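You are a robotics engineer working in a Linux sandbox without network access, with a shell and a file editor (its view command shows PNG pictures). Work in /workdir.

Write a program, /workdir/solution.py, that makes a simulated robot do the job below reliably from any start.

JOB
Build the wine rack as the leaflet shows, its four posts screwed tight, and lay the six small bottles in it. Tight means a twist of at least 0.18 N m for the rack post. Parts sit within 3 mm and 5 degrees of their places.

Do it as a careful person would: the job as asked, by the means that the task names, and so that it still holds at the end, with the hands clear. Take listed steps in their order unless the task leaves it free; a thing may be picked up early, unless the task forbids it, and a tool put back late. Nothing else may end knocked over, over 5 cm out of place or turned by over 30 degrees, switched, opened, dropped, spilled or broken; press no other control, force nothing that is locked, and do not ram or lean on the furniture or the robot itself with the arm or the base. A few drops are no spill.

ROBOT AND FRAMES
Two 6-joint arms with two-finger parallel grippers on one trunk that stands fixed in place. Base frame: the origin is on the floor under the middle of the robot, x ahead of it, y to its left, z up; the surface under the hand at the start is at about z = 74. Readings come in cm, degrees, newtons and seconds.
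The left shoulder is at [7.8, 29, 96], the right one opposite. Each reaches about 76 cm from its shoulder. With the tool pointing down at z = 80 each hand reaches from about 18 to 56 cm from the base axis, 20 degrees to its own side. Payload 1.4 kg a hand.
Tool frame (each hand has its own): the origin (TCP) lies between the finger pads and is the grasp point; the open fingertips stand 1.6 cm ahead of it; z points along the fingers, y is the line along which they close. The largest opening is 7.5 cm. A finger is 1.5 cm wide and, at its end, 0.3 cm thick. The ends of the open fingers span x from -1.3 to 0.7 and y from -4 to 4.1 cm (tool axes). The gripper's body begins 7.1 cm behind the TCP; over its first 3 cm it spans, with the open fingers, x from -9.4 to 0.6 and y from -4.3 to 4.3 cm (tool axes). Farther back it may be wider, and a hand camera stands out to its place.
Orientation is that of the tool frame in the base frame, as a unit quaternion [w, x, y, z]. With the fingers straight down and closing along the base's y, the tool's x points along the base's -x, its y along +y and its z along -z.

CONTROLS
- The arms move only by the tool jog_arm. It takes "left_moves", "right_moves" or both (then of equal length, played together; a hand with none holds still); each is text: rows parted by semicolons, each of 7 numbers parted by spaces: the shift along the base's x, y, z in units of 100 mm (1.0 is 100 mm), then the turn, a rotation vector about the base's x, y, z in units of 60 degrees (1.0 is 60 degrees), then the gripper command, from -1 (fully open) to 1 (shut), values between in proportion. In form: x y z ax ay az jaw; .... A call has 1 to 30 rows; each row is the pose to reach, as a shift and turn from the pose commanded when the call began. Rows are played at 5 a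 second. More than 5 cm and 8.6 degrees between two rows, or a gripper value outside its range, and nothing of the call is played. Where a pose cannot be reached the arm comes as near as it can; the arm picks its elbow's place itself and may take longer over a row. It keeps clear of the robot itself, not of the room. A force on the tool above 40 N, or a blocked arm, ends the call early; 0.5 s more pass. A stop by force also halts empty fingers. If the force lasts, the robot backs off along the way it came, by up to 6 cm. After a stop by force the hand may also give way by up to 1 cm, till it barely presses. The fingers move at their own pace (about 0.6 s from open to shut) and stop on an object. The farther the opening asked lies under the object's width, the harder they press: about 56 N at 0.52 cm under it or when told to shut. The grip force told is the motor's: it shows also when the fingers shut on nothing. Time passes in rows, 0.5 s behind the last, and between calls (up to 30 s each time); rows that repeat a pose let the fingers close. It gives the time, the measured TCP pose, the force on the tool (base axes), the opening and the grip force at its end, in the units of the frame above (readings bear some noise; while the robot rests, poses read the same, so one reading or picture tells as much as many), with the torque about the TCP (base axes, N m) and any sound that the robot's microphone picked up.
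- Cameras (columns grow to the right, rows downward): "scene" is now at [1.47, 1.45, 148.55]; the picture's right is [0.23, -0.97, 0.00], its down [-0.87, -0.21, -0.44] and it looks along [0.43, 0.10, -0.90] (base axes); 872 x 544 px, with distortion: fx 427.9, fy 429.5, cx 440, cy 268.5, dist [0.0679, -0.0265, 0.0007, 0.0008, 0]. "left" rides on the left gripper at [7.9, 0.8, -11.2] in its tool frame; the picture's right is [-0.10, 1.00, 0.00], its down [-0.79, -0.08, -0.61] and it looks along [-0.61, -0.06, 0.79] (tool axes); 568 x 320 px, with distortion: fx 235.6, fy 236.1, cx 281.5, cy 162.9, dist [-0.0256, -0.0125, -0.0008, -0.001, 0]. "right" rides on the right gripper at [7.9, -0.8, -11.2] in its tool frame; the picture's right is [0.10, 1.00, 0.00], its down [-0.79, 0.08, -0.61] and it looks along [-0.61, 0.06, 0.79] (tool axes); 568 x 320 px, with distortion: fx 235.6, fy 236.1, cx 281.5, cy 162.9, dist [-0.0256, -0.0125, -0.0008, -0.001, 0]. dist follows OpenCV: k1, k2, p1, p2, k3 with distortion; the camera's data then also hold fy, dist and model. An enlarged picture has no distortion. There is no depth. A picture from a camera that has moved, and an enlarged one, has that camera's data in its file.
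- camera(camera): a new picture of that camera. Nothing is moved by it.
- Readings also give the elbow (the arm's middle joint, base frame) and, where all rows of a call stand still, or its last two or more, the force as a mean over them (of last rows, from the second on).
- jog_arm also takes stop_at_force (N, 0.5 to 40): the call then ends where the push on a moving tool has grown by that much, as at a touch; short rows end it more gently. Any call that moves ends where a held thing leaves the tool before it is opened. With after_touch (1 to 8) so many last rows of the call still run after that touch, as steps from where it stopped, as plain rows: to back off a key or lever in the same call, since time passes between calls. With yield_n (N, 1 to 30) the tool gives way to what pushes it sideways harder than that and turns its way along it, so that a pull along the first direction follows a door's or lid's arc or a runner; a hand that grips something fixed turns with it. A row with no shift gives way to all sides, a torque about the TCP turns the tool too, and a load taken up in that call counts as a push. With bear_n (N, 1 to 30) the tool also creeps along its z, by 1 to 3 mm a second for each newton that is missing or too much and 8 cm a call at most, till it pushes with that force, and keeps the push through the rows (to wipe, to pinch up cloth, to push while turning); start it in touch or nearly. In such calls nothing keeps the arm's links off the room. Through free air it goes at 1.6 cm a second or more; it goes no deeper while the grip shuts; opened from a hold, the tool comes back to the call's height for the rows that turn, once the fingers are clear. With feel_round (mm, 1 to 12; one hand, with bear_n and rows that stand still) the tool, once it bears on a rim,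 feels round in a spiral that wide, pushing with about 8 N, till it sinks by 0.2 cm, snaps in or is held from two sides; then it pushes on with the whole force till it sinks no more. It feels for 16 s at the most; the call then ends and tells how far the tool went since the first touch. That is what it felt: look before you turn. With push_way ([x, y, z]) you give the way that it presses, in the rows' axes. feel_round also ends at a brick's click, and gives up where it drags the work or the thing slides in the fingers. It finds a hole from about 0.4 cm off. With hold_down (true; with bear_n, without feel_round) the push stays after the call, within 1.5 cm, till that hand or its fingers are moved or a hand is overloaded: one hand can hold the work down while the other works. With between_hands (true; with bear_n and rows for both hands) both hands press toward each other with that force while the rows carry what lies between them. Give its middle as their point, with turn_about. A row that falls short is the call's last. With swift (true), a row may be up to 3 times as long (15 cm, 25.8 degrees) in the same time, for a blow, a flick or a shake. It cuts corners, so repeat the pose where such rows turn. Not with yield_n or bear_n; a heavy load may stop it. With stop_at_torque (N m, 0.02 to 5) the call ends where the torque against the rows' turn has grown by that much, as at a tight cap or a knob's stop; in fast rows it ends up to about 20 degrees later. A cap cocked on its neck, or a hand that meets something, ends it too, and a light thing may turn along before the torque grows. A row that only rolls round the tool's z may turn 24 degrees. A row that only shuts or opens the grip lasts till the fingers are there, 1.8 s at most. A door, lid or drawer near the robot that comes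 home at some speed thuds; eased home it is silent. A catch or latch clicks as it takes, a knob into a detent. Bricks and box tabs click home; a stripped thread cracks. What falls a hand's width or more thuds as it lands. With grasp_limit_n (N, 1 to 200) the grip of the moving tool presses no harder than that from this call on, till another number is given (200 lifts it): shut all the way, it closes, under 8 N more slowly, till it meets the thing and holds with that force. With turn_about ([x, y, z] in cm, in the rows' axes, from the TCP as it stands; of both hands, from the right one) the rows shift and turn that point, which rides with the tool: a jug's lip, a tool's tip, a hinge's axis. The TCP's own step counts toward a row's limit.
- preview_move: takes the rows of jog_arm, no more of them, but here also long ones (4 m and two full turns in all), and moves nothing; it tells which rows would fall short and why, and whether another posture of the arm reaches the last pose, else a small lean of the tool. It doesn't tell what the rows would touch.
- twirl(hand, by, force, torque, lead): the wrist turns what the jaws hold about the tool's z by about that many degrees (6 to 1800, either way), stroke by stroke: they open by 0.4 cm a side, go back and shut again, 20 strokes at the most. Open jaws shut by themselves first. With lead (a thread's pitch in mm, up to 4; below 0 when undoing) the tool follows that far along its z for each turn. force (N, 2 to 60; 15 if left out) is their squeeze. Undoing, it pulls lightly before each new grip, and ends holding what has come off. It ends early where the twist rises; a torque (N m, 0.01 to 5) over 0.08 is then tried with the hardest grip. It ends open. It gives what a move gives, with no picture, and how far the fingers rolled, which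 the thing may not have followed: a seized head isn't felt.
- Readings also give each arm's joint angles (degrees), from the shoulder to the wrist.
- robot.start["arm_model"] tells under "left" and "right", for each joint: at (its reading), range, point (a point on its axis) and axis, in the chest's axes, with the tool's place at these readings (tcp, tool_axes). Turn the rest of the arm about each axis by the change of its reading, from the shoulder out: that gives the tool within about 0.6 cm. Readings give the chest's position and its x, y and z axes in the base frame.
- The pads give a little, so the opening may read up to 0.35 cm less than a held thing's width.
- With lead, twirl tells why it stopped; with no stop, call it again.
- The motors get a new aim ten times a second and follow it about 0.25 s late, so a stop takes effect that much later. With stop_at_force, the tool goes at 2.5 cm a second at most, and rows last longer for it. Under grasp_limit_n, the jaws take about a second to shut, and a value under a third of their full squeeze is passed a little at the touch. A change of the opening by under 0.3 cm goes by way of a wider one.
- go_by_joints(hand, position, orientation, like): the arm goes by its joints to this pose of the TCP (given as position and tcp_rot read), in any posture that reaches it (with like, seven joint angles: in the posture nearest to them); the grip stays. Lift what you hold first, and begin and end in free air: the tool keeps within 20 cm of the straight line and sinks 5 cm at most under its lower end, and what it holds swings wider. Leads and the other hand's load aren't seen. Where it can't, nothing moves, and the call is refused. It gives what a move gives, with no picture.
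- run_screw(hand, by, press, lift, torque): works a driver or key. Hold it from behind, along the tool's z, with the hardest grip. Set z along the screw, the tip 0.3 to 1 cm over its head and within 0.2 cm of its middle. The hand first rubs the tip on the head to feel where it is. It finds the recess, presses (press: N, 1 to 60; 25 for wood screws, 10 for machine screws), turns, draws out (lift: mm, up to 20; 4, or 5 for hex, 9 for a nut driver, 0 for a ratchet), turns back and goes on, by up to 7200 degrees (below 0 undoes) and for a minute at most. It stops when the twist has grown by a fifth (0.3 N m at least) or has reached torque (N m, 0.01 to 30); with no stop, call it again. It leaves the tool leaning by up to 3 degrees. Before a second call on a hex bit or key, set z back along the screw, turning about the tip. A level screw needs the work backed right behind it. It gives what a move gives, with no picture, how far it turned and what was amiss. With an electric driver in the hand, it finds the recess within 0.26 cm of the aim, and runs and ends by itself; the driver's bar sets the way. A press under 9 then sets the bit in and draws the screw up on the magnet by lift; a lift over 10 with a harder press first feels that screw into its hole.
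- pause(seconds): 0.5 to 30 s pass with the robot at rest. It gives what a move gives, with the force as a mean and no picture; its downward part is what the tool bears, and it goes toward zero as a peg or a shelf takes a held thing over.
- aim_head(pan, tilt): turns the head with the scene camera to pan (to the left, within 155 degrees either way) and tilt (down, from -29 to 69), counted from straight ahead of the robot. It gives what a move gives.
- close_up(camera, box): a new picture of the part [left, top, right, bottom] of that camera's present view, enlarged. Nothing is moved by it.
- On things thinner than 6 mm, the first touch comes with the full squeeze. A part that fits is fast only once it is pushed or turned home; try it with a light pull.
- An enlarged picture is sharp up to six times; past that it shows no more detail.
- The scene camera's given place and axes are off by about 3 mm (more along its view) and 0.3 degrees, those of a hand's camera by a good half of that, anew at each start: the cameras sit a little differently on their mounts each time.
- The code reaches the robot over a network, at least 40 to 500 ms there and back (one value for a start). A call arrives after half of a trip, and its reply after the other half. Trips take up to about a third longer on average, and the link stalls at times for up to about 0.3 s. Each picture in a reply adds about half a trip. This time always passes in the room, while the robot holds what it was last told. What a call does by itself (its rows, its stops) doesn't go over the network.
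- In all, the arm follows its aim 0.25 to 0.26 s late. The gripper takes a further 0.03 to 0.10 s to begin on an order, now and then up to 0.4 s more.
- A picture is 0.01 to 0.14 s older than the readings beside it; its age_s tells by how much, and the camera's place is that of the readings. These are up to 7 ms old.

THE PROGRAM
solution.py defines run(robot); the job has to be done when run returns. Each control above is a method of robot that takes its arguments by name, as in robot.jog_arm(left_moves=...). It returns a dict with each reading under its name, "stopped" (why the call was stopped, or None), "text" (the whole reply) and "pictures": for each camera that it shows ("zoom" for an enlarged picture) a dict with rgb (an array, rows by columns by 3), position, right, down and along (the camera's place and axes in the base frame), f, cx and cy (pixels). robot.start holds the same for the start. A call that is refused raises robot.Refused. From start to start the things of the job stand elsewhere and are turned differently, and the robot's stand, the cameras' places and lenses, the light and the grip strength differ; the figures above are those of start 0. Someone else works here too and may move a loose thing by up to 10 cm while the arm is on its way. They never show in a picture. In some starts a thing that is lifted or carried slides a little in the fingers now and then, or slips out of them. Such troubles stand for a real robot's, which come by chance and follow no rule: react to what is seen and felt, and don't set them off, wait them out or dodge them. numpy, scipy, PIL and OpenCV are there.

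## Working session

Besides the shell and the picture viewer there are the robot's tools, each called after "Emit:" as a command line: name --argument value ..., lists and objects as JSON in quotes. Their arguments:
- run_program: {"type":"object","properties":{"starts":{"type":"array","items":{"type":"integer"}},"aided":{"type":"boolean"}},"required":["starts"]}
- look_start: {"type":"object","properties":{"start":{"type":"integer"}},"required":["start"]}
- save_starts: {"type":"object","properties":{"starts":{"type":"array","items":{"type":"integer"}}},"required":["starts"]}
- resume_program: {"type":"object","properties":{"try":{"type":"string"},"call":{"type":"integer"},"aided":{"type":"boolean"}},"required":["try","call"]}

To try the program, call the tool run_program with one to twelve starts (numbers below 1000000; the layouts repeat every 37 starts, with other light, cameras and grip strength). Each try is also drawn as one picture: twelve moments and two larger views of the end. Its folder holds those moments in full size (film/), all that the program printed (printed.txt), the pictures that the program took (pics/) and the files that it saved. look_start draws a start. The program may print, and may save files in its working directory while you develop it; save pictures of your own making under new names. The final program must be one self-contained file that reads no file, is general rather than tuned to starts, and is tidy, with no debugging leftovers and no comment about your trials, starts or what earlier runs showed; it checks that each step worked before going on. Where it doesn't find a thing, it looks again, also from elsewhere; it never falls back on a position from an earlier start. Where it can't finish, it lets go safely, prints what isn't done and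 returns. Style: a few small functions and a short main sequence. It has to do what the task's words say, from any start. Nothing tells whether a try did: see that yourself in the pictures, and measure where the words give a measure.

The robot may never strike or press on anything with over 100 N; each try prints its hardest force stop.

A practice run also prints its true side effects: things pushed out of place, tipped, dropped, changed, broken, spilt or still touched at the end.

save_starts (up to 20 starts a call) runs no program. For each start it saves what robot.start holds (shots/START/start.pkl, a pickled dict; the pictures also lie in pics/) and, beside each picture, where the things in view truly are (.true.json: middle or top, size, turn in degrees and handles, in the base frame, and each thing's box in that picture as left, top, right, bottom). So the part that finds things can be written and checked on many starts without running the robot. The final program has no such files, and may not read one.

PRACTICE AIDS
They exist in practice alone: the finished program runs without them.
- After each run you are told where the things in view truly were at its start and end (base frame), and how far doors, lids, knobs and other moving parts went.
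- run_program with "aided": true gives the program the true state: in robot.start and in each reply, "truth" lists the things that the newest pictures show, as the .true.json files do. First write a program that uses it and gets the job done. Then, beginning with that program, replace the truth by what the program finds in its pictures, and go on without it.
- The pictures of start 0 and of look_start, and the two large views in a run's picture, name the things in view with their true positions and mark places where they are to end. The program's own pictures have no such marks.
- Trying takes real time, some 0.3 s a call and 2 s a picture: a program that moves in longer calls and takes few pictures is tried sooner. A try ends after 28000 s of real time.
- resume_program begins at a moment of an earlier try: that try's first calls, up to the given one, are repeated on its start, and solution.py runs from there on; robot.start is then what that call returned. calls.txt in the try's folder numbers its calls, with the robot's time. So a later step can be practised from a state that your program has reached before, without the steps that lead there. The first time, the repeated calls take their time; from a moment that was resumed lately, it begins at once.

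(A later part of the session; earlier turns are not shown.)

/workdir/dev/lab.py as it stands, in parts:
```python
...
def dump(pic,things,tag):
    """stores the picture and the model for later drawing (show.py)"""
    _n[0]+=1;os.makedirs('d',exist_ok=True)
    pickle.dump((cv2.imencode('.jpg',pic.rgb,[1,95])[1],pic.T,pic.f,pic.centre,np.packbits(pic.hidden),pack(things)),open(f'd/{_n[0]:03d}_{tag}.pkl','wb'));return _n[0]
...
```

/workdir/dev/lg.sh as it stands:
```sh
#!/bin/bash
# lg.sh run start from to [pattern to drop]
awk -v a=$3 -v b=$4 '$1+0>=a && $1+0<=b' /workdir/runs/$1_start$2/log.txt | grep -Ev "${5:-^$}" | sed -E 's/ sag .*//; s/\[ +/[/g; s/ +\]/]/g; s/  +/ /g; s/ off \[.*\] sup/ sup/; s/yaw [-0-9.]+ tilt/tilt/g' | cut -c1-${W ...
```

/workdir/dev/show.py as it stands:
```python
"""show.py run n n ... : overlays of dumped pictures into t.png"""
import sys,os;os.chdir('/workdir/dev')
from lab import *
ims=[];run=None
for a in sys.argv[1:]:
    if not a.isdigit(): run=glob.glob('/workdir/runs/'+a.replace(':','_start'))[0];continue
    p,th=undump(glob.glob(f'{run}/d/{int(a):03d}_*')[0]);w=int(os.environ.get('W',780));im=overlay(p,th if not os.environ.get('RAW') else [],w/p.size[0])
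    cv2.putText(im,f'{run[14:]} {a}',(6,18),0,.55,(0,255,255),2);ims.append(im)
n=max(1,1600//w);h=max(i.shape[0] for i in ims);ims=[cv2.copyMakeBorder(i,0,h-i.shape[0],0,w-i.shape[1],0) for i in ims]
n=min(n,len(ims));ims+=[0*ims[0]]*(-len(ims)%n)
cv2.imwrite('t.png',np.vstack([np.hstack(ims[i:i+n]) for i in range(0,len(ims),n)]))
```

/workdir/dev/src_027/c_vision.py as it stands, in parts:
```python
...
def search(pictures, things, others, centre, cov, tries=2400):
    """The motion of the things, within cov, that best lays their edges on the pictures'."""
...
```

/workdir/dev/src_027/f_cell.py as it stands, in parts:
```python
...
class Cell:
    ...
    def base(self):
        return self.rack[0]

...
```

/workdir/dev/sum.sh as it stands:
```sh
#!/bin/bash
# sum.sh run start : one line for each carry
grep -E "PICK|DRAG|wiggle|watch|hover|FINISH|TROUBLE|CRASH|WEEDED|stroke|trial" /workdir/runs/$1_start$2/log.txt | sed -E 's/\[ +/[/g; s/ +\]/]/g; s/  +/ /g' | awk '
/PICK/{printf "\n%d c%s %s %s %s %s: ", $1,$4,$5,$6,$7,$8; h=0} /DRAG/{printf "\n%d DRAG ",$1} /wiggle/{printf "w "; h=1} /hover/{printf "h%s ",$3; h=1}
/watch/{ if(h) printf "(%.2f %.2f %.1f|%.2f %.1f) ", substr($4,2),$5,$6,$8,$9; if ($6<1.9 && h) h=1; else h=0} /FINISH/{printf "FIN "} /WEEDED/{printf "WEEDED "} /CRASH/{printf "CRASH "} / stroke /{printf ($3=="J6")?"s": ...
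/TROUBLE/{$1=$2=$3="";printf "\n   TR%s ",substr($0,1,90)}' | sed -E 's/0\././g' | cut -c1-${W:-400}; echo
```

View /workdir/dev/t.png

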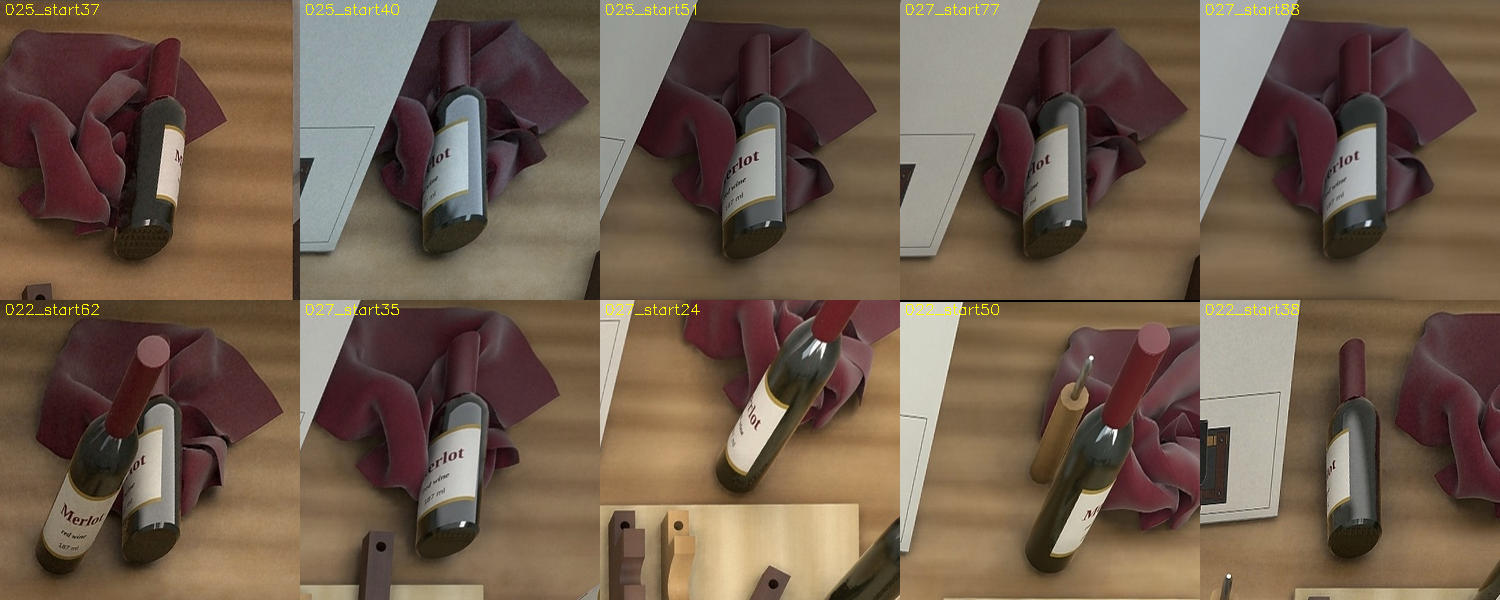

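```bash
cd /workdir/dev && W=700 python3 show.py 027:35 681 685 686 688; W=150 ./lg.sh 027 35 2161 2520 | sed 's/ dq.*//' | grep -E "look|track [0-9]+ bottle|PICK" | cut -c1-130 | head -40
```

```text
 2174.2 look l 698 ok moved [0.28 0.29 0.23 -0.01 -0.94 0.59] sup 0.73 919
 2174.2 track 699 bottle(26,19,84.3) 1 [0. 0. 0. 0. 0. 0.] 0.44 88
 2179.3 look l 700 ok moved [0.09 0.18 -0.08 -0.4 -0.69 0.25] sup 0.72 491
 2179.3 track 701 bottle(26,19,84.3) 1 [0. 0. 0. 0. 0. 0.] 0.34 79
 2189.2 track 705 bottle(26,19,84.2) 1 [0.04 0.03 -0.09 -0.06 -0.1 -0.01] 0.56 90
 2189.2 PICK call 1189 l bottle(26,19,84.2) g0 cost 11.1 -> [44.08 11.14 74.8] [] true-model [0.64 0.22 -0.21] tilt 0
 2205.3 look l 706 ok moved [0.56 0.13 0.44 0.43 -0.71 0.08] sup 0.73 755
 2205.3 track 707 bottle(26,20,84.1) 1 [0.2 0.18 -0.08 -0.1 -0.08 0.] 0.57 86
 2208.7 look l 708 ok moved [-0.04 -0.11 0.04 -0.43 0.33 0.11] sup 0.62 517
 2208.7 track 709 bottle(26,19,84.1) 1 [-0.19 -0.28 -0.03 -0.01 -0.1 0.] 0.54 85
 2212.2 look l 710 ok moved [-0.04 0.31 -0.36 -0.63 -0.53 0.04] sup 0.67 452
 2212.2 track 711 bottle(26,19,84.1) 1 [0. 0. 0. 0. 0. 0.] 0.45 82
 2225.4 track 715 bottle(25,19,84.0) 1 [-0.11 -0.06 -0.08 -0.05 -0.12 -0.] 0.59 90
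 2225.4 PICK call 1206 r bottle(25,19,84.0) g2 cost 5.6 -> [48.82 -21.32 88.1] FINAL [] true-model [0.79 0.36 -0.02] tilt 0
 2248.4 look r 716 ok moved [0.8 -0.53 -1.32 0.02 -1.17 -0.56] sup 0.66 168
 2248.4 track 717 bottle(25,19,84.0) 1 [0. 0. 0. 0. 0. 0.] 0.39 72
 2251.7 look r 718 ok moved [-0.08 0.11 -0.28 -0.52 -0.22 0.02] sup 0.62 173
 2251.7 track 719 bottle(25,19,84.0) 1 [0. 0. 0. 0. 0. 0.] 0.36 80
 2268.8 track 723 bottle(26,20,84.0) 1 [0.28 0.17 -0.03 -0.06 -0.12 -0.] 0.59 90
 2268.8 PICK call 1222 r bottle(26,20,84.0) g5 cost 11.9 -> [24.72 20.45 74.8] [] true-model [0.53 0.18 0.01] tilt 0
 2290.7 look r 724 ok moved [0.33 -0.62 -0.68 -1.15 2.21 -1.07] sup 0.88 60
 2290.7 track 725 bottle(26,20,84.0) 1 [0. 0.04 -0.01 -0. -0.02 0.] 0.92 50
 2295.4 look r 726 ok moved [-0.04 -0.21 -0.77 -0.53 -1.73 0.46] sup 0.66 169
 2295.4 track 727 bottle(26,20,84.0) 1 [0. 0. 0. 0. 0. 0.] 0.38 89
 2314.4 track 731 bottle(25,19,83.9) 1 [-0.17 -0.18 -0.06 0.01 -0.06 0.] 0.59 90
 2314.4 PICK call 1236 r bottle(25,19,83.9) g16 cost 10.4 -> [23.24 22.31 74.8] [] true-model [0.72 0.32 0.08] tilt 0
 2339.5 look r 732 FAILED moved [0. 0. 0. 0. 0. 0.] sup 0.47 15
 2339.5 look r 733 FAILED moved [0.01 0.01 -0.08 -0.08 0.06 -0.] sup 0.47 15
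 2339.5 track 734 bottle(25,19,83.9) 1 [0. 0. 0. 0. 0. 0.] 0.79 19
 2343.8 look r 735 ok moved [-0.51 0.23 -0.93 -1.99 -1.24 -0.72] sup 0.75 95
 2343.8 track 736 bottle(25,19,83.9) 1 [0. 0. 0. 0. 0. 0.] 0.45 49
 2360.4 track 740 bottle(26,20,83.9) 1 [0.26 0.19 -0.05 0.06 -0.11 -0.] 0.56 90
 2360.4 PICK call 1253 r bottle(26,20,83.9) g0 cost 7.3 -> [48.82 -21.32 88.1] FINAL [] true-model [0.47 0.14 0.13] tilt 0
 2382.0 look r 741 ok moved [0.5 0.01 -0.9 -1.23 -0.86 -0.15] sup 0.77 192
 2382.0 track 742 bottle(26,20,83.9) 1 [0. 0. 0. 0. 0. 0.] 0.47 87
 2385.9 look r 743 ok moved [0.41 -0.17 -0.54 -0.53 -0.38 -0.09] sup 0.70 188
 2385.9 track 744 bottle(26,20,83.9) 1 [0. 0. 0. 0. 0. 0.] 0.39 82
 2407.9 track 748 bottle(26,20,83.8) 1 [0.06 0.02 -0.05 0.01 -0.16 0.] 0.59 90
 2407.9 PICK call 1272 r bottle(26,20,83.8) g0 cost 8.8 -> [48.82 -21.32 88.11] FINAL [] true-model [0.44 0.12 0.17] tilt 0
 2427.8 look r 749 ok moved [0.34 0.02 -0.89 -1.25 -0.76 0.05] sup 0.76 191
```

View /workdir/dev/t.png

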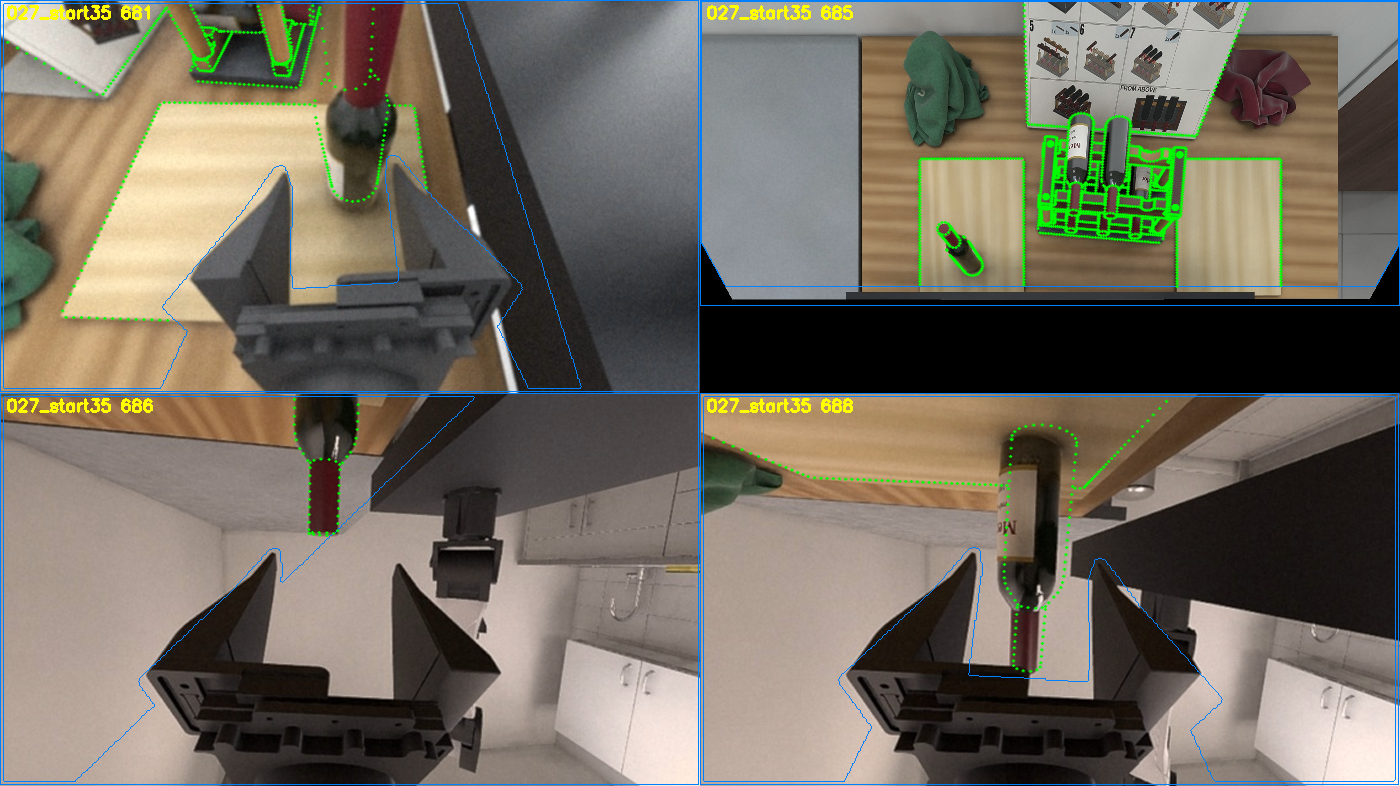

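```bash
cd /workdir/dev && W=130 ./lg.sh 027 88 1736 1790 | sed 's/ dq.*//' | grep -vE "views|track [0-9]+ (board|base)" | tail -19;  for s in 24 27 30 19; do echo == $s; W=330 ./sum.sh 027 $s | grep -B1 "TR " | grep -v "^--"; done
```

```text
 1766.4 move l 1 [38.51 19.85 81.8] err [1.04 -0.15 -0.66 -0.36 -2.11 0.64]
 1767.8 move l 1 [37.73 19.87 82.16] err [0.26 -0.14 -0.3 -0.02 -0.54 0.14]
 1767.8 look l 603 ok moved [-0.22 0.81 -0.94 -1.83 -0.33 0.32] sup 0.60 285
 1767.8 track 604 bottle(36,20,81.1) 1 [0.03 -0.12 0.07 0.29 -0.2 -0.18] 0.78 37
 1767.8 track 605 bottle(36,20,81.1) 1 [0.07 -0.09 0.35 0.35 -2.1 -0.09] 0.75 36
 1767.8 track 606 bottle(36,20,81.1) 1 [0.07 -0.09 0.35 -0.25 -2.16 -0.12] 0.81 36
 1770.2 move l 2 [37.77 20.03 79.07] err [0.32 -0.07 -0.35 -0.29 -0.95 0.27]
 1771.2 move l 1 [37.36 20.14 78.25] err [-0.09 0.03 0.02 -0.09 -0.59 -0.13]
 1772.6 move l 3 [37.62 20.07 77.] err [0.18 -0.03 -0.07 0.01 -0.21 -0.23]
 1777.2 move l 8 [38.03 20.15 84.19] err [0.24 0.05 0.14 -0.11 -0.39 0.1]
 1780.3 look l 607 FAILED moved [0. 0. 0. 0. 0. 0.] sup 0.27 454
 1780.3 look l 608 FAILED moved [0.04 -0.01 0.09 -0.03 -0.1 -0.] sup 0.27 454
 1780.3 track 609 bottle(36,20,76.9) 1 [0. 0. 0. 0. 0. 0.] 0.33 75
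 1780.3 TROUBLE call 1083 the bottle is not where it was
 1780.3 SURVEY call 1083
 1789.7 move l 1 [-11.86 56.35 106.17] err [-0. 0.05 0.23 0.34 0.06 -0.24]
 1789.7 track 613 bottle(66,-52,76.6) 1 [0.15 -0.09 -0.12 -0.41 -1.07 0.88] 0.80 88
 1789.7 track 614 bottle(36,21,77.0) 1 [0.4 0.81 0.04 -0.27 -0.08 -0.39] 0.81 97
 1789.7 PICK call 1091 l bottle(36,21,77.0) g4 cost 3.2 -> [47.04 -5.8 88.26] FINAL [] true-model [-0.39 -0.06 0.15] tilt 91
== 24
984 c598 r bottle(35,-47,84.0) g4 cost: h11 (-.03 .32 .1|.33 -.1) (.22 -.38 2.0|-.37 2.3) h7 (-.15 .34 .2|.34 .1) (.07 -.02 2.1|-.02 2.3) h7 (-.19 .21 .2|.21 -.2) (-.29 -.48 2.1|-.47 2.6) h7 (-.04 .40 .2|.40 -.1) (.21 -.37 2.0|-.37 2.4) h7 (-.14 .46 .3|.47 -.2) (-.07 -.17 2.2|-.17 2.6) h7 (-.08 .23 .1|.23 .1) 
   TR   688 the bottle does not lie well 
1284 c846 l bottle rail(50,19,76.2) g3: h15 (.09 -.24 2.7|.41 3.1) h15 (.08 -.23 2.2|.04 2.2) 
   TR   915 the bottle rail does not sit in its place FIN 
== 27
65 c28 r bottle rail(35,-34,76.2) g6: 
   TR   39 the right arm was stopped: stopped in row 8 (right hand): the held thing left the to 
204 c136 l post(30,33,79.8) g0 cost: h11 (-.02 .10 1.2|-.10 1.1) (.19 -.01 3.2|.07 3.2) h15 (.16 .05 1.2|-.03 1.2) (.06 -.20 2.9|-.17 2.9) h11 (.07 .14 1.2|.08 1.2) (-.02 -.01 3.0|.08 3.0) h7 (-.00 .08 1.2|.03 1.2) (.03 -.04 3.0|.02 3.0) h7 (.07 -.00 1.2|-.10 1.2) (.08 -.24 2.9|-.16 2.9) h7 (-.03 .12 1.2|.08 1.2) (-.30 -.19 2.9|
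   TR   332 the post does not go on 
410 c351 l post(25,-3,79.0) g0 cost: h7 (-.17 .01 1.3|.07 1.3) (-.07 .07 2.9|.05 2.9) h11 (-.05 .04 1.1|.02 1.1) (.02 -.27 2.9|-.22 2.9) h11 (.14 .02 1.1|-.01 1.1) (.29 -.03 3.0|.03 3.0) h7 (.06 .25 1.2|.22 1.2) (-.02 .15 3.2|.17 3.2) h7 (-.10 .15 1.2|.08 1.2) (-.10 -.10 2.9|-.04 2.9) h11 (.16 -.08 1.2|-.10 1.2) (-.14 -.37 2.9|-
   TR   546 the post does not go on 
== 30
283 c156 r neck rail(45,-29,76.7) g6: 
   TR   161 the neck rail is not where it was WEEDED 
948 c543 l post(30,-10,79.0) g0 cost: h7 (-.17 -.34 1.1|-.42 1.1) (-.01 -.03 3.1|.04 3.1) h15 (-.17 -.34 1.0|-.33 1.0) (-.21 -.28 3.1|-.20 3.1) h15 (-.18 -.24 1.0|-.34 1.0) (-.25 -.21 3.0|-.12 3.0) h7 (-.23 -.19 1.0|-.16 1.0) (-.45 -.51 2.7|-.38 2.7) h15 (-.23 -.23 1.0|-.23 1.0) (-.23 -.27 2.9|-.13 2.9) h15 (.02 -.26 .9|-.24 .9)
   TR   783 the post does not go on 
== 19
122 DRAG 
   TR   83 the left arm was stopped: stopped in row 14 (left hand): the held thing left the too 
215 DRAG 
   TR   126 the left arm was stopped: stopped in row 11 (left hand): the held thing left the to 
352 DRAG 
   TR   198 the left arm was stopped: stopped in row 12 (left hand): the held thing left the to 
1160 c636 r bottle(26,-43,83.2) g2 cost: 
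   TR   646 the bottle is not where it was 
1491 c884 l cross tie(44,35,75.4) g0: 
   TR   896 the cross tie is not where it was WEEDED 
1702 c1033 l bottle(39,60,76.4) g7 cost: 
   TR   1058 the bottle is not where it was 
```

```bash
cd /workdir/dev && cat > t35.py <<'E'
import re,glob,numpy as np,sys,pickle
np.set_printoptions(precision=2,suppress=True,linewidth=200)
def vec(s): return np.array(s.split(),float)
R=[]
for f in sorted(glob.glob('../runs/02[57]_start*/log.txt')+glob.glob('../runs/029_start*/log.txt')):
    kind=None;hov=None;n=0
    for l in open(f):
        m=re.search(r'PICK call \d+ (\w) (\w+)',l)
        if m: kind=m[2];arm=m[1];n+=1;goal=re.search(r'-> \[(.*?)\]',l)[1]
        m=re.search(r'hover (\d+) \[(.*?)\]',l)
        if m: hov=vec(m[2]);continue
        m=re.search(r'watch miss \[(.*?)\]',l)
        if m and hov is not None and kind=='post':
            tm=re.findall(r'true-model \[(.*?)\]',l)
            R.append((f[8:-8],n,arm,hov,vec(m[1]),vec(tm[0]),vec(tm[1]),float(l.split()[0])));hov=None
pickle.dump(R,open('pecks.pkl','wb'))
H=np.array([r[3] for r in R]);W=np.array([r[4] for r in R]);ok=W[:,2]<.72
print(len(R),ok.mean())
for name,X in(('hover',H),('contact',W)):
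    d=np.hypot(X[:,0],X[:,1]);print(name,[(a,int(((d>=a)&(d<a+.05)).sum()),round(ok[(d>=a)&(d<a+.05)].mean(),2)) for a in np.arange(0,.4,.05).round(2).tolist()])
import collections
G=collections.defaultdict(list)
for r,o in zip(R,ok): G[r[:3]].append((r,o))
print(collections.Counter(len(v) for v in G.values()))
for k,v in G.items():
    if len(v)>=5:
        print(k,'t',v[0][0][7],'hover',np.mean([r[3][:3] for r,o in v],0),'contact',np.mean([r[4] for r,o in v],0),'sd',np.std([r[4][:2] for r,o in v],0),'last',v[-1][0][4][:3])
E
python3 t35.py | sed 's/np.float64//g'
```

```text
277 0.3285198555956679
hover [(0.0, 61, (0.39)), (0.05, 98, (0.33)), (0.1, 69, (0.36)), (0.15, 28, (0.32)), (0.2, 12, (0.08)), (0.25, 5, (0.0)), (0.3, 1, (0.0)), (0.35, 2, (0.0))]
contact [(0.0, 25, (1.0)), (0.05, 57, (0.7)), (0.1, 58, (0.38)), (0.15, 49, (0.04)), (0.2, 29, (0.03)), (0.25, 23, (0.0)), (0.3, 8, (0.0)), (0.35, 11, (0.0))]
Counter({1: 37, 2: 24, 3: 14, 4: 3, 9: 3, 5: 3, 7: 3, 8: 2, 11: 2, 12: 2, 13: 1})
('025_start44', 6, 'r') t 538.5 hover [-0.03 -0.01  1.42] contact [-0.16  0.14  0.92 -0.1   0.12  0.92] sd [0.15 0.06] last [-0.02  0.01  0.35]
('025_start48', 4, 'r') t 524.2 hover [-0.    0.03  1.49] contact [ 0.04 -0.08  0.82  0.01 -0.07  0.82] sd [0.1  0.08] last [-0.13 -0.05  0.31]
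('025_start52', 7, 'l') t 755.4 hover [0.04 0.   1.44] contact [0.05 0.11 1.02 0.05 0.06 1.02] sd [0.1  0.09] last [-0.1  -0.06  0.5 ]
('027_start21', 4, 'r') t 567.5 hover [0.04 0.04 1.56] contact [-0.01  0.1   1.38 -0.01  0.07  1.38] sd [0.13 0.11] last [-0.05 -0.08  0.45]
('027_start21', 6, 'l') t 1080.2 hover [-0.   -0.01  1.41] contact [0.03 0.11 1.04 0.01 0.09 1.04] sd [0.1  0.13] last [-0.14 -0.12  0.56]
('027_start22', 7, 'l') t 1051.5 hover [-0.    0.05  1.41] contact [-0.03  0.13  0.99 -0.06  0.09  0.99] sd [0.13 0.14] last [-0.1  -0.09  0.46]
('027_start22', 8, 'l') t 1325.7 hover [0.   0.03 1.47] contact [ 0.05  0.07  1.06  0.04 -0.    1.06] sd [0.15 0.09] last [-0.11 -0.09  0.53]
('027_start24', 8, 'l') t 795.8 hover [ 0.09 -0.01  1.47] contact [0.1  0.06 0.83 0.06 0.05 0.83] sd [0.07 0.08] last [-0.03  0.03  0.35]
('027_start27', 4, 'l') t 229.7 hover [ 0.02 -0.02  1.55] contact [ 0.01  0.03  1.47 -0.04 -0.06  1.46] sd [0.15 0.13] last [-0.22 -0.03  1.08]
('027_start27', 5, 'l') t 450.2 hover [0.01 0.03 1.41] contact [0.04 0.12 1.19 0.02 0.08 1.19] sd [0.15 0.13] last [0.05 0.14 1.2 ]
('027_start27', 6, 'l') t 655.8 hover [0.06 0.06 1.44] contact [0.07 0.12 1.03 0.04 0.09 1.03] sd [0.09 0.18] last [-0.09 -0.18  0.53]
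('027_start30', 7, 'l') t 605.0 hover [ 0.02 -0.04  1.38] contact [0.05 0.08 1.01 0.04 0.07 1.01] sd [0.06 0.1 ] last [-0.03 -0.06  0.46]
('027_start30', 9, 'l') t 1008.6 hover [-0.17 -0.3   1.25] contact [-0.26 -0.42  0.89 -0.22 -0.4   0.89] sd [0.29 0.38] last [-1.12 -1.59 -0.  ]
('027_start35', 3, 'l') t 287.1 hover [ 0.02 -0.01  1.66] contact [ 0.    0.07  1.47 -0.01  0.01  1.47] sd [0.16 0.13] last [-0.09 -0.07  0.48]
('027_start77', 3, 'l') t 337.5 hover [ 0.01 -0.04  1.63] contact [-0.02  0.02  1.39 -0.03  0.02  1.39] sd [0.29 0.11] last [-0.08 -0.07  0.53]
('027_start77', 5, 'l') t 825.9 hover [-0.09 -0.03  1.39] contact [0.02 0.05 0.85 0.01 0.03 0.85] sd [0.15 0.16] last [-0.06  0.07  0.55]
```

```bash
cd /workdir/dev && cat > t36.py <<'E'
import re,glob,numpy as np,collections
np.set_printoptions(precision=3,suppress=True,linewidth=200)
def vec(s): return np.array(s.split(),float)
G=collections.defaultdict(list)
for f in sorted(glob.glob('../runs/02[57]_start*/log.txt')):
    kind=None;hov=None;base=None
    for l in open(f):
        m=re.search(r'track \d+ base\((-?\d+),(-?\d+)',l)
        if m: base=np.array([m[1],m[2]],float)
        m=re.search(r'PICK call \d+ (\w) (\w+)',l)
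        if m: kind=m[2];arm=m[1];goal=vec(re.search(r'-> \[(.*?)\]',l)[1]);first=True
        m=re.search(r'hover (\d+) \[(.*?)\]',l)
        if m: hov=vec(m[2]);continue
        m=re.search(r'watch miss \[(.*?)\]',l)
        if m and hov is not None and kind=='post':
            w=vec(m[1]);G[arm,'far' if goal[0]>base[0] else 'near','L' if goal[1]>base[1] else 'R'].append(np.r_[w,hov[:3],first]);hov=None;first=False
for k in sorted(G):
    X=np.array(G[k]);X=X[np.abs(X[:,:2]).max(1)<.6];ok=X[:,2]<.72
    print(k,len(X),ok.sum(),'engaged',X[ok,:3].mean(0),X[ok,:2].std(0),'all: contact-hover',(X[:,:2]-X[:,6:8]).mean(0),(X[:,:2]-X[:,6:8]).std(0),'tilt',(X[:,3:5]-X[:,:2]).mean(0))
E
python3 t36.py; W=200 ./lg.sh 027 27 229 262 | grep -E "move|watch|hover|track.*post|look" | sed -E 's/true-model.*//' | cut -c1-150
```

```text
('l', 'far', 'L') 64 20 engaged [-0.02   0.025  0.424] [0.058 0.064] all: contact-hover [0.012 0.02 ] [0.109 0.132] tilt [ 0.001 -0.019]
('l', 'near', 'L') 96 21 engaged [-0.04  -0.04   0.439] [0.053 0.069] all: contact-hover [-0.001  0.066] [0.105 0.096] tilt [-0.017 -0.025]
('r', 'far', 'L') 6 3 engaged [-0.     0.023  0.363] [0.036 0.045] all: contact-hover [0.02  0.035] [0.183 0.155] tilt [-0.052 -0.028]
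('r', 'far', 'R') 53 23 engaged [-0.003 -0.031  0.366] [0.053 0.052] all: contact-hover [0.003 0.014] [0.159 0.112] tilt [ 0.019 -0.001]
('r', 'near', 'L') 9 2 engaged [0.035 0.015 0.35 ] [0.055 0.005] all: contact-hover [-0.106  0.124] [0.186 0.132] tilt [ 0.056 -0.027]
('r', 'near', 'R') 41 21 engaged [ 0.012 -0.023  0.401] [0.05  0.046] all: contact-hover [0.028 0.007] [0.143 0.157] tilt [-0.041 -0.022]
 229.7 move l 6 [34.85 4.52 88.28] err [0.11 0.02 0.48 -1.54 0.2 -0.2] dq [-0.71 -0.96 0.29 -0.25 -1.46 -0.56]
 229.7 look l 97 ok moved [-0.13 0.28 -0.25 0.69 -0.26 -0.13] sup 0.92 1156
 229.7 track 99 100 post(34,5,87.4) 1 [-0.09 -0.01 -0.02 0.17 -0.62 -0.4] 0.85 101
 229.7 watch miss [-0.21 -0.11 5.21 -0.31 -0.21 5.21] 
 232.1 move l 2 [34.68 4.66 86.26] err [-0.22 0.15 0.14 -0.11 0.25 -0.22] dq [-0.06 -0.55 0.45 0.2 -0.31 -0.21]
 232.1 look l 101 ok moved [0.04 0.04 0. 0.07 0.06 0.05] sup 0.92 1118
 232.1 track 103 104 post(35,5,85.6) 1 [0.02 -0. -0. 0.17 0.44 0.17] 0.87 100
 232.1 watch miss [-0.18 -0.2 3.44 -0.16 -0.09 3.44] 
 234.6 move l 1 [34.92 4.46 85.6] err [0.08 -0.07 0.18 -0.29 0.17 -0.01] dq [-0.15 -0. -0.43 0.37 -0.36 -0.07]
 235.6 move l 1 [34.87 4.53 84.86] err [0.03 -0. 0.04 -0.24 0.12 0.11] dq [-0.15 -0.06 -0.02 0. -0.26 0.03]
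 236.6 move l 1 [34.92 4.48 84.34] err [0.09 -0.05 0.12 -0.37 -0.03 0.11] dq [-0.15 -0.14 -0.07 -0.06 -0.26 0.03]
 238.0 move l 2 [34.91 4.64 86.19] err [0.07 0.11 0.07 0.16 0.02 0.31] dq [-0.15 0.01 -0.2 0.32 0.14 0.13]
 239.2 move l 1 [34.49 4.44 85.59] err [-0.35 -0.1 0.17 -0.57 0.73 -0.77] dq [0.05 -0.4 0.17 0.37 -1.06 -0.47]
 240.2 move l 1 [34.72 4.58 84.74] err [-0.11 0.05 -0.08 0.07 0.1 0.18] dq [0.05 -0.06 0.28 -0.1 0.04 0.23]
 241.3 move l 1 [34.86 4.53 84.16] err [0.02 -0. -0.06 0. -0.23 -0.08] dq [0.05 -0.04 0.23 -0.36 0.14 -0.07]
 241.3 hover 11 [0. 0.04 1.34 0. 0.01 1.34]
 242.7 move l 3 [34.81 4.39 83.76] err [-0.03 -0.15 0.84 -0.1 0.02 -0.45] dq [0.15 -0.78 -0.98 1.69 -0.16 -0.27]
 242.7 look l 105 ok moved [0.16 0.11 0.06 0.15 -0.03 0.15] sup 0.93 1032
 242.7 track 107 108 post(35,4,83.3) 1 [0.01 0.05 0.16 -0.78 -1.42 -0.01] 0.88 98
 242.7 watch miss [-0.02 0.1 1.16 -0.12 -0.1 1.15] 
 245.4 move l 2 [35.07 4.39 85.1] err [0.1 -0.11 -0.16 -0.33 0.03 -0.07] dq [-0.1 0.29 -0.02 -0.47 -0.3 -0.1]
 246.4 move l 1 [35.14 4.24 85.99] err [0.14 -0.17 0.04 -0. 0.05 0.03] dq [0.03 0.43 -0.74 0.34 -0.02 0.06]
 246.4 look l 109 ok moved [-0.01 -0.07 -0.06 -0.04 -0.06 -0.03] sup 0.92 1109
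 246.4 track 111 112 post(35,4,85.3) 1 [-0.13 0.05 -0.1 0.28 0.52 -0.56] 0.91 102
 246.4 watch miss [0.19 -0.01 3.18 0.23 0.07 3.18] 
 248.7 move l 1 [35.14 4.66 85.26] err [0.05 0.27 -0.1 0.48 0.25 0.54] dq [-0.27 0.22 -0.12 0.42 0.24 0.22]
 249.7 move l 1 [34.88 4.34 84.75] err [-0.21 -0.05 -0.01 -0.14 0.3 -0.39] dq [0.13 -0.12 0.19 0.05 -0.36 -0.18]
 250.7 move l 1 [35.29 4.39 84.29] err [0.2 -0. 0.14 -0.07 -0.17 0.1] dq [-0.17 0.01 -0.36 0.16 0.04 -0.08]
 252.1 move l 2 [34.94 4.55 85.87] err [-0.15 0.16 -0.18 0.18 -0. 0.02] dq [0.03 -0.18 0.71 -0.41 0.14 0.02]
 253.1 move l 1 [34.96 4.33 85.31] err [-0.14 -0.06 -0.05 -0.04 0.19 -0.15] dq [0.13 0.02 0.08 0.02 -0.16 0.02]
 254.3 move l 1 [35.39 4.4 84.92] err [0.3 0.01 0.17 -0.24 -0.44 0.42] dq [-0.27 -0.12 -0.21 -0.15 0.14 0.12]
 255.3 move l 1 [34.93 4.3 84.03] err [-0.16 -0.09 -0.13 0.04 0.13 -0.23] dq [0.23 0.11 0.14 -0.14 -0.06 0.02]
 256.7 move l 3 [35.27 4.49 85.93] err [0.18 0.09 -0.12 0.25 0.23 -0.11] dq [-0.27 0.52 -0.49 0.29 -0.06 -0.38]
 257.7 move l 1 [35.13 4.24 85.6] err [0.04 -0.15 0.25 -0.34 -0.06 -0.27] dq [0.03 -0.18 -0.32 0.22 -0.26 -0.18]
 258.7 move l 1 [35.08 4.35 84.8] err [-0.02 -0.04 0.05 -0.3 -0.24 -0.03] dq [0.03 -0.32 0.39 -0.45 -0.06 0.02]
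 259.7 move l 1 [35.09 4.35 84.19] err [0. -0.04 0.03 0.23 -0.06 0.04] dq [0.13 0.11 -0.26 0.26 0.24 0.12]
 259.7 hover 15 [0.01 0.01 1.43 0.05 -0. 1.43]
 261.1 move l 3 [35.09 4.43 83.72] err [-0. 0.04 0.86 -0.1 -0.02 0.07] dq [-0.07 -1. -0.67 1.58 -0.06 0.02]
 261.1 look l 113 ok moved [-0.12 -0.12 0.04 -0.03 0.02 -0.28] sup 0.93 1016
 261.1 track 115 116 post(35,4,83.3) 1 [0.17 -0.05 0.15 -0.34 -0.55 -0.5] 0.88 99
 261.1 watch miss [0.16 0.05 1.16 0.09 -0.03 1.16] 
```

```bash
cd /workdir/dev && W=130 ./lg.sh 027 24 1335 1420 | sed 's/ dq.*//' | grep -E "FINISH|TROUBLE|PICK|WEED|find|watch|bottle rail" | cut -c1-150; echo; for r in "1161 1200" "1745 1790"; do W=130 ./lg.sh 027 19 $r | grep -E "look|FINISH|TROUBLE|PICK|WEED|find|track [0-9]+ bottle\(" | cut -c1-150| head -14; echo; done
```

```text
 1342.9 track 515 516 bottle rail(45,-7,88.4) 1 [-0.08 0.12 -0.16 -0.1 0.28 0.22] 0.85 381
 1342.9 watch miss [0.09 -0.24 2.67 0.08 0.41 3.11] true-model [-0. -0.32 -0.03] tilt 1 | base true-model [-0.08 -0.3 -0.06] tilt 
 1346.3 track 519 520 bottle rail(45,-6,91.1) 1 [-0. 0.08 0.14 0.92 -0.08 0.02] 0.73 408
 1346.3 track 521 522 bottle rail(45,-6,91.1) 1 [0. 0.08 0.14 0.92 -0.17 0.02] 0.73 407
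 1346.3 track 523 524 bottle rail(45,-6,91.1) 1 [0.01 0.08 0.14 0.92 -0.26 0.02] 0.73 407
 1346.3 watch miss [-0.38 -0.4 5.69 -0.4 0.54 5.33] true-model [-0.07 -0.4 -0.05] tilt 1 | base true-model [-0.14 -0.37 -0.06] til
 1360.9 track 527 528 bottle rail(45,-7,87.8) 1 [0.03 -0.08 -0.07 0.12 -0.29 -0.19] 0.91 350
 1360.9 watch miss [0.08 -0.23 2.25 0.08 0.04 2.25] true-model [-0.05 -0.34 0.] tilt 0 | base true-model [-0.12 -0.36 -0.06] tilt 
 1364.4 track 531 532 bottle rail(45,-6,85.6) 1 [-0.01 0.21 -0.06 -0.33 0.15 0.38] 0.83 368
 1364.4 watch miss [0.1 -0.03 -0.07 0.1 0.01 0.19] true-model [-0.07 -0.5 0.09] tilt 0 | base true-model [-0.06 -0.46 -0.06] tilt 
 1371.0 track 535 536 bottle rail(45,-7,85.7) 1 [0.01 -0.27 0.2 0.94 -0.07 -0.1] 0.88 384
 1371.0 TROUBLE call 915 the bottle rail does not sit in its place
 1371.0 FINISH bottle rail(45,-7,85.7) miss [0.06 -0.36 0.42 0.05 0.03 -0.02] true-model [-0.09 -0.29 -0.14] tilt 0 | base true-mo
 1384.7 track 544 bottle rail(45,-7,85.7) 1 [-0.12 -0.23 0.01 -0.69 -0.09 0.29] 0.98 264
 1384.7 PICK call 923 r bottle rail(45,-7,85.7) g1 cost 1.9 -> [44.8 -6.74 84.15] FINAL [] true-model [0.04 -0.07 -0.15] tilt 0
 1399.4 track 548 bottle rail(45,-7,85.7) 1 [0.08 -0.11 -0.06 -0.43 -0.92 -0.06] 0.91 212
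 1401.7 track 550 bottle rail(45,-7,85.7) 1 [0.05 -0.03 0.02 -0.27 -0.3 -0.19] 0.89 197
 1403.7 track 552 bottle rail(45,-7,85.7) 1 [0.03 -0.01 0.01 -0.04 -0.53 -0.01] 0.83 215
 1410.4 track 553 bottle rail(44,-7,89.9) 1 [-0.17 0.17 -0.07 0.53 0.04 0.22] 0.92 148
 1412.2 track 556 557 bottle rail(45,-7,91.4) 1 [-0.04 0.18 -0.19 0.09 0.74 -0.01] 0.86 328
 1412.2 watch miss [-0.03 -0.18 5.93 -0.03 -0.15 5.85] true-model [-0.05 -0.1 -0.03] tilt 1 | base true-model [-0.06 -0.03 -0.06] 
 1414.6 track 560 561 bottle rail(44,-7,90.2) 1 [0.07 -0.01 -0.03 0.1 0.28 -0.02] 0.87 316
 1414.6 watch miss [0.19 -0.38 4.72 0.19 -0.44 4.51] true-model [-0.02 -0.03 0.04] tilt 2 | base true-model [-0.06 0.04 -0.06] til

 1181.0 look r 263 ok moved [0.6 -0.54 -0.57 0.75 -1.37 -0.61] sup 0.68 265
 1181.0 track 264 bottle(26,-43,83.2) 1 [-0.01 -0.03 -0.04 -0.04 -0. -0.] 0.73 77
 1184.0 look r 265 ok moved [0.28 0.07 0.7 0.21 0.78 0.72] sup 0.74 273
 1184.0 track 266 bottle(25,-43,83.3) 1 [-0.26 -0.37 0.1 -0.05 0.07 0.] 0.62 72
 1186.4 look r 267 ok moved [-0.14 0.25 -0.16 -0.04 -0.55 0.02] sup 0.74 234
 1186.4 track 268 bottle(25,-43,83.3) 1 [0. 0. 0. 0. 0. 0.] 0.49 68
 1186.4 TROUBLE call 646 the bottle is not where it was
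 1199.5 track 272 bottle(26,-43,83.3) 1 [0.19 0.45 0.04 -0.01 0.06 0.] 0.76 80
 1199.5 track 273 bottle(58,-42,83.2) 1 [0.04 -0.01 -0.05 0.06 -0.07 -0.] 0.94 87
 1199.5 track 274 bottle(32,39,84.0) 1 [0.01 0.04 -0.04 0.07 0.03 -0.] 0.82 90
 1199.5 track 275 bottle(39,59,76.5) 1 [0.01 0.01 -0.06 0.22 0.35 0.01] 0.80 88
 1199.5 track 276 bottle(48,-55,76.5) 1 [0.07 -0.11 -0.05 -0.28 -0.21 -0.58] 0.68 88
 1199.5 track 277 bottle(56,60,76.5) 1 [0.01 -0.01 0.01 0.18 0.01 0.16] 0.81 90
 1199.5 PICK call 657 l bottle(32,39,84.0) g4 cost 2.4 -> [46.16 4.84 79.53] FINAL [] true-model [0.09 0.18 -0.01] tilt 0

 1754.0 look l 554 ok moved [0.25 -0.14 0.54 -0.09 0.58 -0.64] sup 0.49 226
 1754.0 track 555 bottle(31,36,77.0) 1 [0. 0. 0. 0. 0. 0.] 0.45 87
 1754.0 TROUBLE call 1058 the bottle is not where it was
 1762.5 track 559 bottle(32,36,77.0) 1 [1.68 -0.43 0.05 0.42 -1.55 1.46] 0.60 96
 1762.5 track 560 bottle(56,60,76.6) 1 [-0. 0. -0. 0.02 0.39 0.01] 0.79 90
 1762.5 PICK call 1066 l bottle(32,36,77.0) g4 cost 2.7 -> [44.76 12.16 88.12] FINAL [] true-model [0.25 0.06 0.24] tilt 91
 1772.3 look l 561 ok moved [-0.05 -1.15 0.69 -0.13 0.46 0.63] sup 0.67 243
 1772.3 track 562 bottle(32,36,76.9) 1 [0.1 -0.2 -0.09 0.02 -0.06 -1.44] 0.73 63
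 1776.0 look l 563 ok moved [-0.11 -1.3 0.01 0.55 0.1 0.6] sup 0.67 222
 1776.0 track 564 bottle(32,35,76.7) 1 [0. -0.67 0.03 1.01 0.4 0.18] 0.83 83
 1778.8 look l 565 ok moved [-0.17 0.16 -0.06 0.18 0.01 0.11] sup 0.72 200
 1778.8 track 566 bottle(32,35,76.8) 1 [-0.04 -0.08 0.16 0.88 0.27 0.21] 0.92 76
 1786.5 track 567 bottle(32,34,83.7) 1 [0.05 -0.63 -0.03 -1.63 -0.65 -0.12] 0.96 48
```

```bash
cd /workdir/dev && W=700 python3 show.py 027:88 603 607 027:19 267 563
```

```text
(no output)
```

View /workdir/dev/t.png

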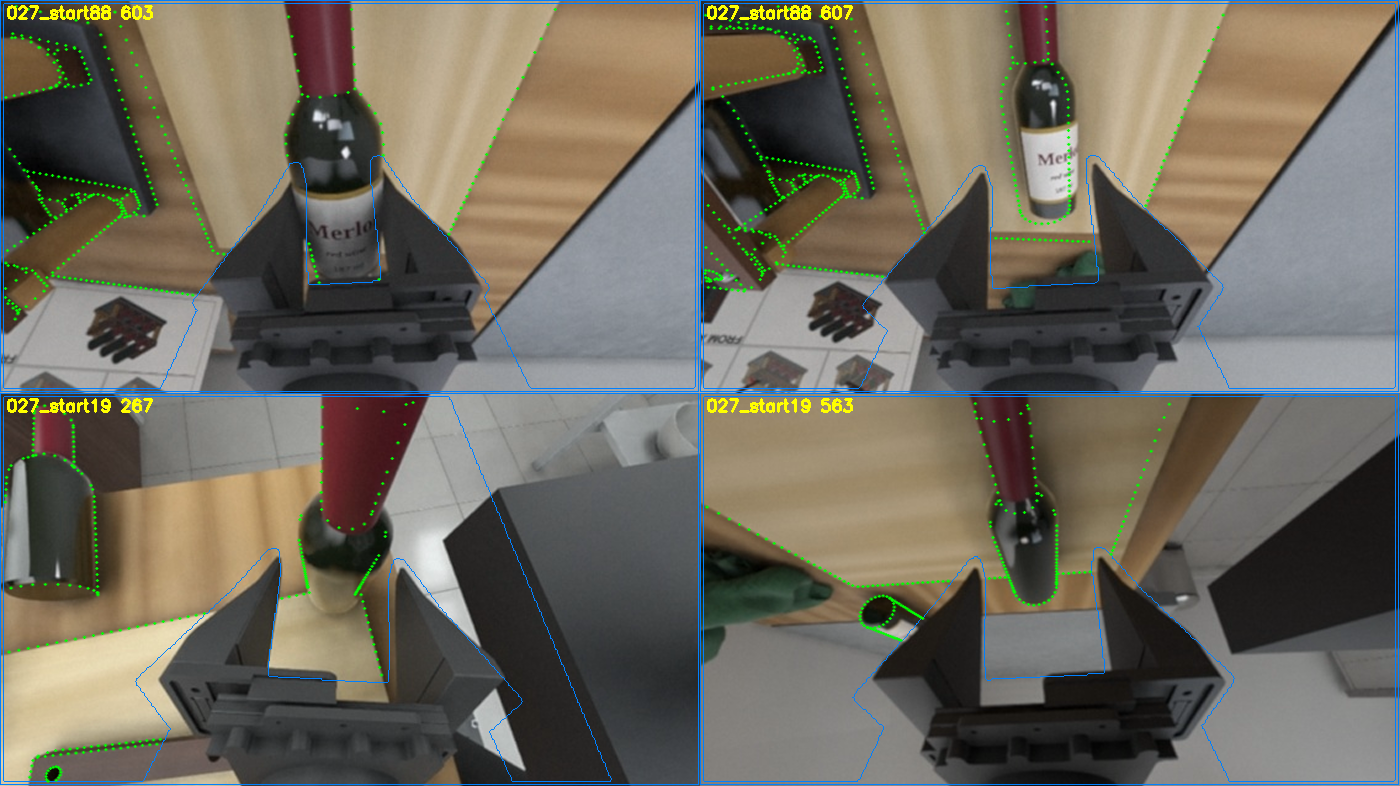

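```bash
cd /workdir/dev && cat > t37.py <<'E'
import re,glob,numpy as np,collections
np.set_printoptions(precision=2,suppress=True,linewidth=200)
G=collections.defaultdict(list);bad=[]
for f in sorted(glob.glob('../runs/02[57]_start*/log.txt')):
    cur=None
    for l in open(f):
        m=re.search(r'PICK call (\d+) (\w) ([a-z ]+)\(',l)
        if m: cur=[];kind=m[3];call=m[1];continue
        if cur is None: continue
        m=re.search(r'track \d+ .*\) 1 \[(.*)\] ([\d.]+) (\d+)',l)
        if m: cur.append((float(m[2]),int(m[3]),round(float(np.hypot(*np.array(m[1].split(),float)[:2])),1)))
        if 'TROUBLE' in l: bad.append((f[8:-8],call,kind,cur,l.split('call')[1][:50].strip()));cur=None
        elif ' shut ' in l and len(cur)==3:
            G[kind].append([c[0] for c in cur])
            if sorted(c[0] for c in cur)[1]<.62: print('low but ok',f[8:-8],call,kind,cur)
            cur=None
for k,v in G.items(): print(k,len(v),*[np.percentile(np.array(v),p,axis=0) for p in (2,10,50)])
for b in bad:
    if b[0]!='027_start35': print(*b)
E
python3 t37.py
```

```text
low but ok 025_start51 411 post [(0.81, 21, 0.0), (0.0, 0, 0.0), (0.0, 0, 0.0)]
low but ok 025_start51 681 bottle [(0.71, 89, 0.2), (0.53, 78, 0.3), (0.59, 76, 0.1)]
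low but ok 025_start55 805 bottle [(0.6, 88, 0.1), (0.75, 77, 0.2), (0.61, 76, 0.1)]
low but ok 027_start23 807 bottle [(0.45, 87, 0.0), (0.61, 79, 0.1), (0.63, 78, 0.1)]
low but ok 027_start24 741 bottle [(0.61, 88, 0.2), (0.6, 75, 0.1), (0.69, 80, 0.2)]
low but ok 027_start24 784 bottle [(0.52, 88, 0.1), (0.55, 74, 0.1), (0.73, 70, 0.1)]
low but ok 027_start24 1218 bottle [(0.6, 88, 0.1), (0.71, 75, 0.2), (0.6, 83, 0.1)]
bottle rail 56 [0.84 0.87 0.68] [0.89 0.89 0.81] [0.92 0.93 0.9 ]
neck rail 46 [0.81 0.82 0.83] [0.87 0.89 0.84] [0.94 0.93 0.9 ]
post 125 [0.74 0.28 0.67] [0.84 0.81 0.79] [0.92 0.91 0.92]
bottle 179 [0.54 0.61 0.6 ] [0.64 0.7  0.68] [0.8  0.82 0.8 ]
cross tie 39 [0.86 0.93 0.94] [0.96 0.97 0.97] [1.   0.99 0.99]
025_start37 832 bottle rail [(0.84, 219, 0.0), (0.98, 208, 0.0)] 844 the right arm was stopped: stopped in row 6 (
025_start37 1206 bottle rail [(0.51, 184, 2.2), (0.53, 81, 1.3), (0.55, 73, 0.0)] 1219 the right arm was stopped: stopped in row 1
025_start38 420 post [(0.89, 44, 0.2), (0.83, 18, 0.0), (0.85, 20, 0.0)] 441 the fingers did not close on it
025_start38 454 post [(0.88, 33, 0.4), (0.74, 19, 0.0), (0.74, 19, 0.0)] 473 the fingers did not close on it
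025_start38 486 post [(0.61, 33, 0.4), (0.71, 21, 0.0), (0.71, 24, 0.0)] 507 the fingers did not close on it
025_start38 520 post [(0.77, 43, 0.1), (0.59, 17, 0.0), (0.44, 16, 0.0)] 541 the fingers did not close on it
025_start38 554 post [(0.8, 46, 0.0), (0.76, 21, 0.0), (0.73, 22, 0.0)] 573 the fingers did not close on it
025_start38 586 post [(0.85, 34, 0.4), (0.71, 21, 0.0), (0.71, 21, 0.0)] 607 the fingers did not close on it
025_start40 383 post [(0.93, 89, 0.0), (0.94, 89, 0.1), (0.46, 79, 0.0)] 390 the post is not where it was
025_start40 547 post [] 553 something has been moved
025_start52 924 bottle [(0.42, 52, 0.0), (0.39, 76, 0.0)] 929 the bottle is not where it was
025_start52 965 bottle [(0.44, 48, 0.0), (0.37, 81, 0.0)] 970 the bottle is not where it was
025_start52 1005 bottle [(0.42, 48, 0.0), (0.4, 81, 0.0)] 1010 the bottle is not where it was
025_start52 1046 bottle [(0.45, 47, 0.0), (0.39, 74, 0.0)] 1051 the bottle is not where it was
025_start52 1087 bottle [(0.46, 46, 0.0), (0.32, 82, 0.0)] 1092 the bottle is not where it was
025_start52 1161 bottle [(0.61, 44, 0.2), (0.57, 67, 1.0), (0.49, 67, 0.0)] 1171 the bottle is not where it was
025_start53 326 post [] 329 something has been moved
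025_start53 719 bottle rail [] 724 something has been moved
027_start16 664 bottle rail [(0.91, 128, 0.2), (0.56, 154, 1.1), (0.55, 133, 0.2)] 679 the right arm was stopped: stopped in row 1 (
027_start19 636 bottle [(0.73, 77, 0.0), (0.62, 72, 0.5), (0.49, 68, 0.0)] 646 the bottle is not where it was
027_start19 884 cross tie [(0.97, 144, 0.0), (0.98, 144, 0.0), (0.0, 144, 0.0)] 896 the cross tie is not where it was
027_start30 156 neck rail [(0.96, 188, 0.0), (0.28, 148, 0.0)] 161 the neck rail is not where it was
027_start77 550 post [(0.63, 49, 0.2), (0.83, 46, 0.2), (0.55, 85, 0.1)] 568 the fingers did not close on it
027_start77 580 post [(0.64, 47, 0.3), (0.87, 46, 0.2), (0.52, 85, 0.0)] 599 the fingers did not close on it
027_start77 611 post [(0.84, 49, 0.1), (0.64, 42, 0.1), (0.36, 85, 0.0)] 619 the post is not where it was
027_start77 631 post [(0.79, 47, 0.5), (0.69, 39, 0.4), (0.39, 85, 0.0)] 639 the post is not where it was
027_start77 650 post [(0.8, 45, 0.1), (0.83, 46, 0.1), (0.49, 85, 0.0)] 658 the post is not where it was
```

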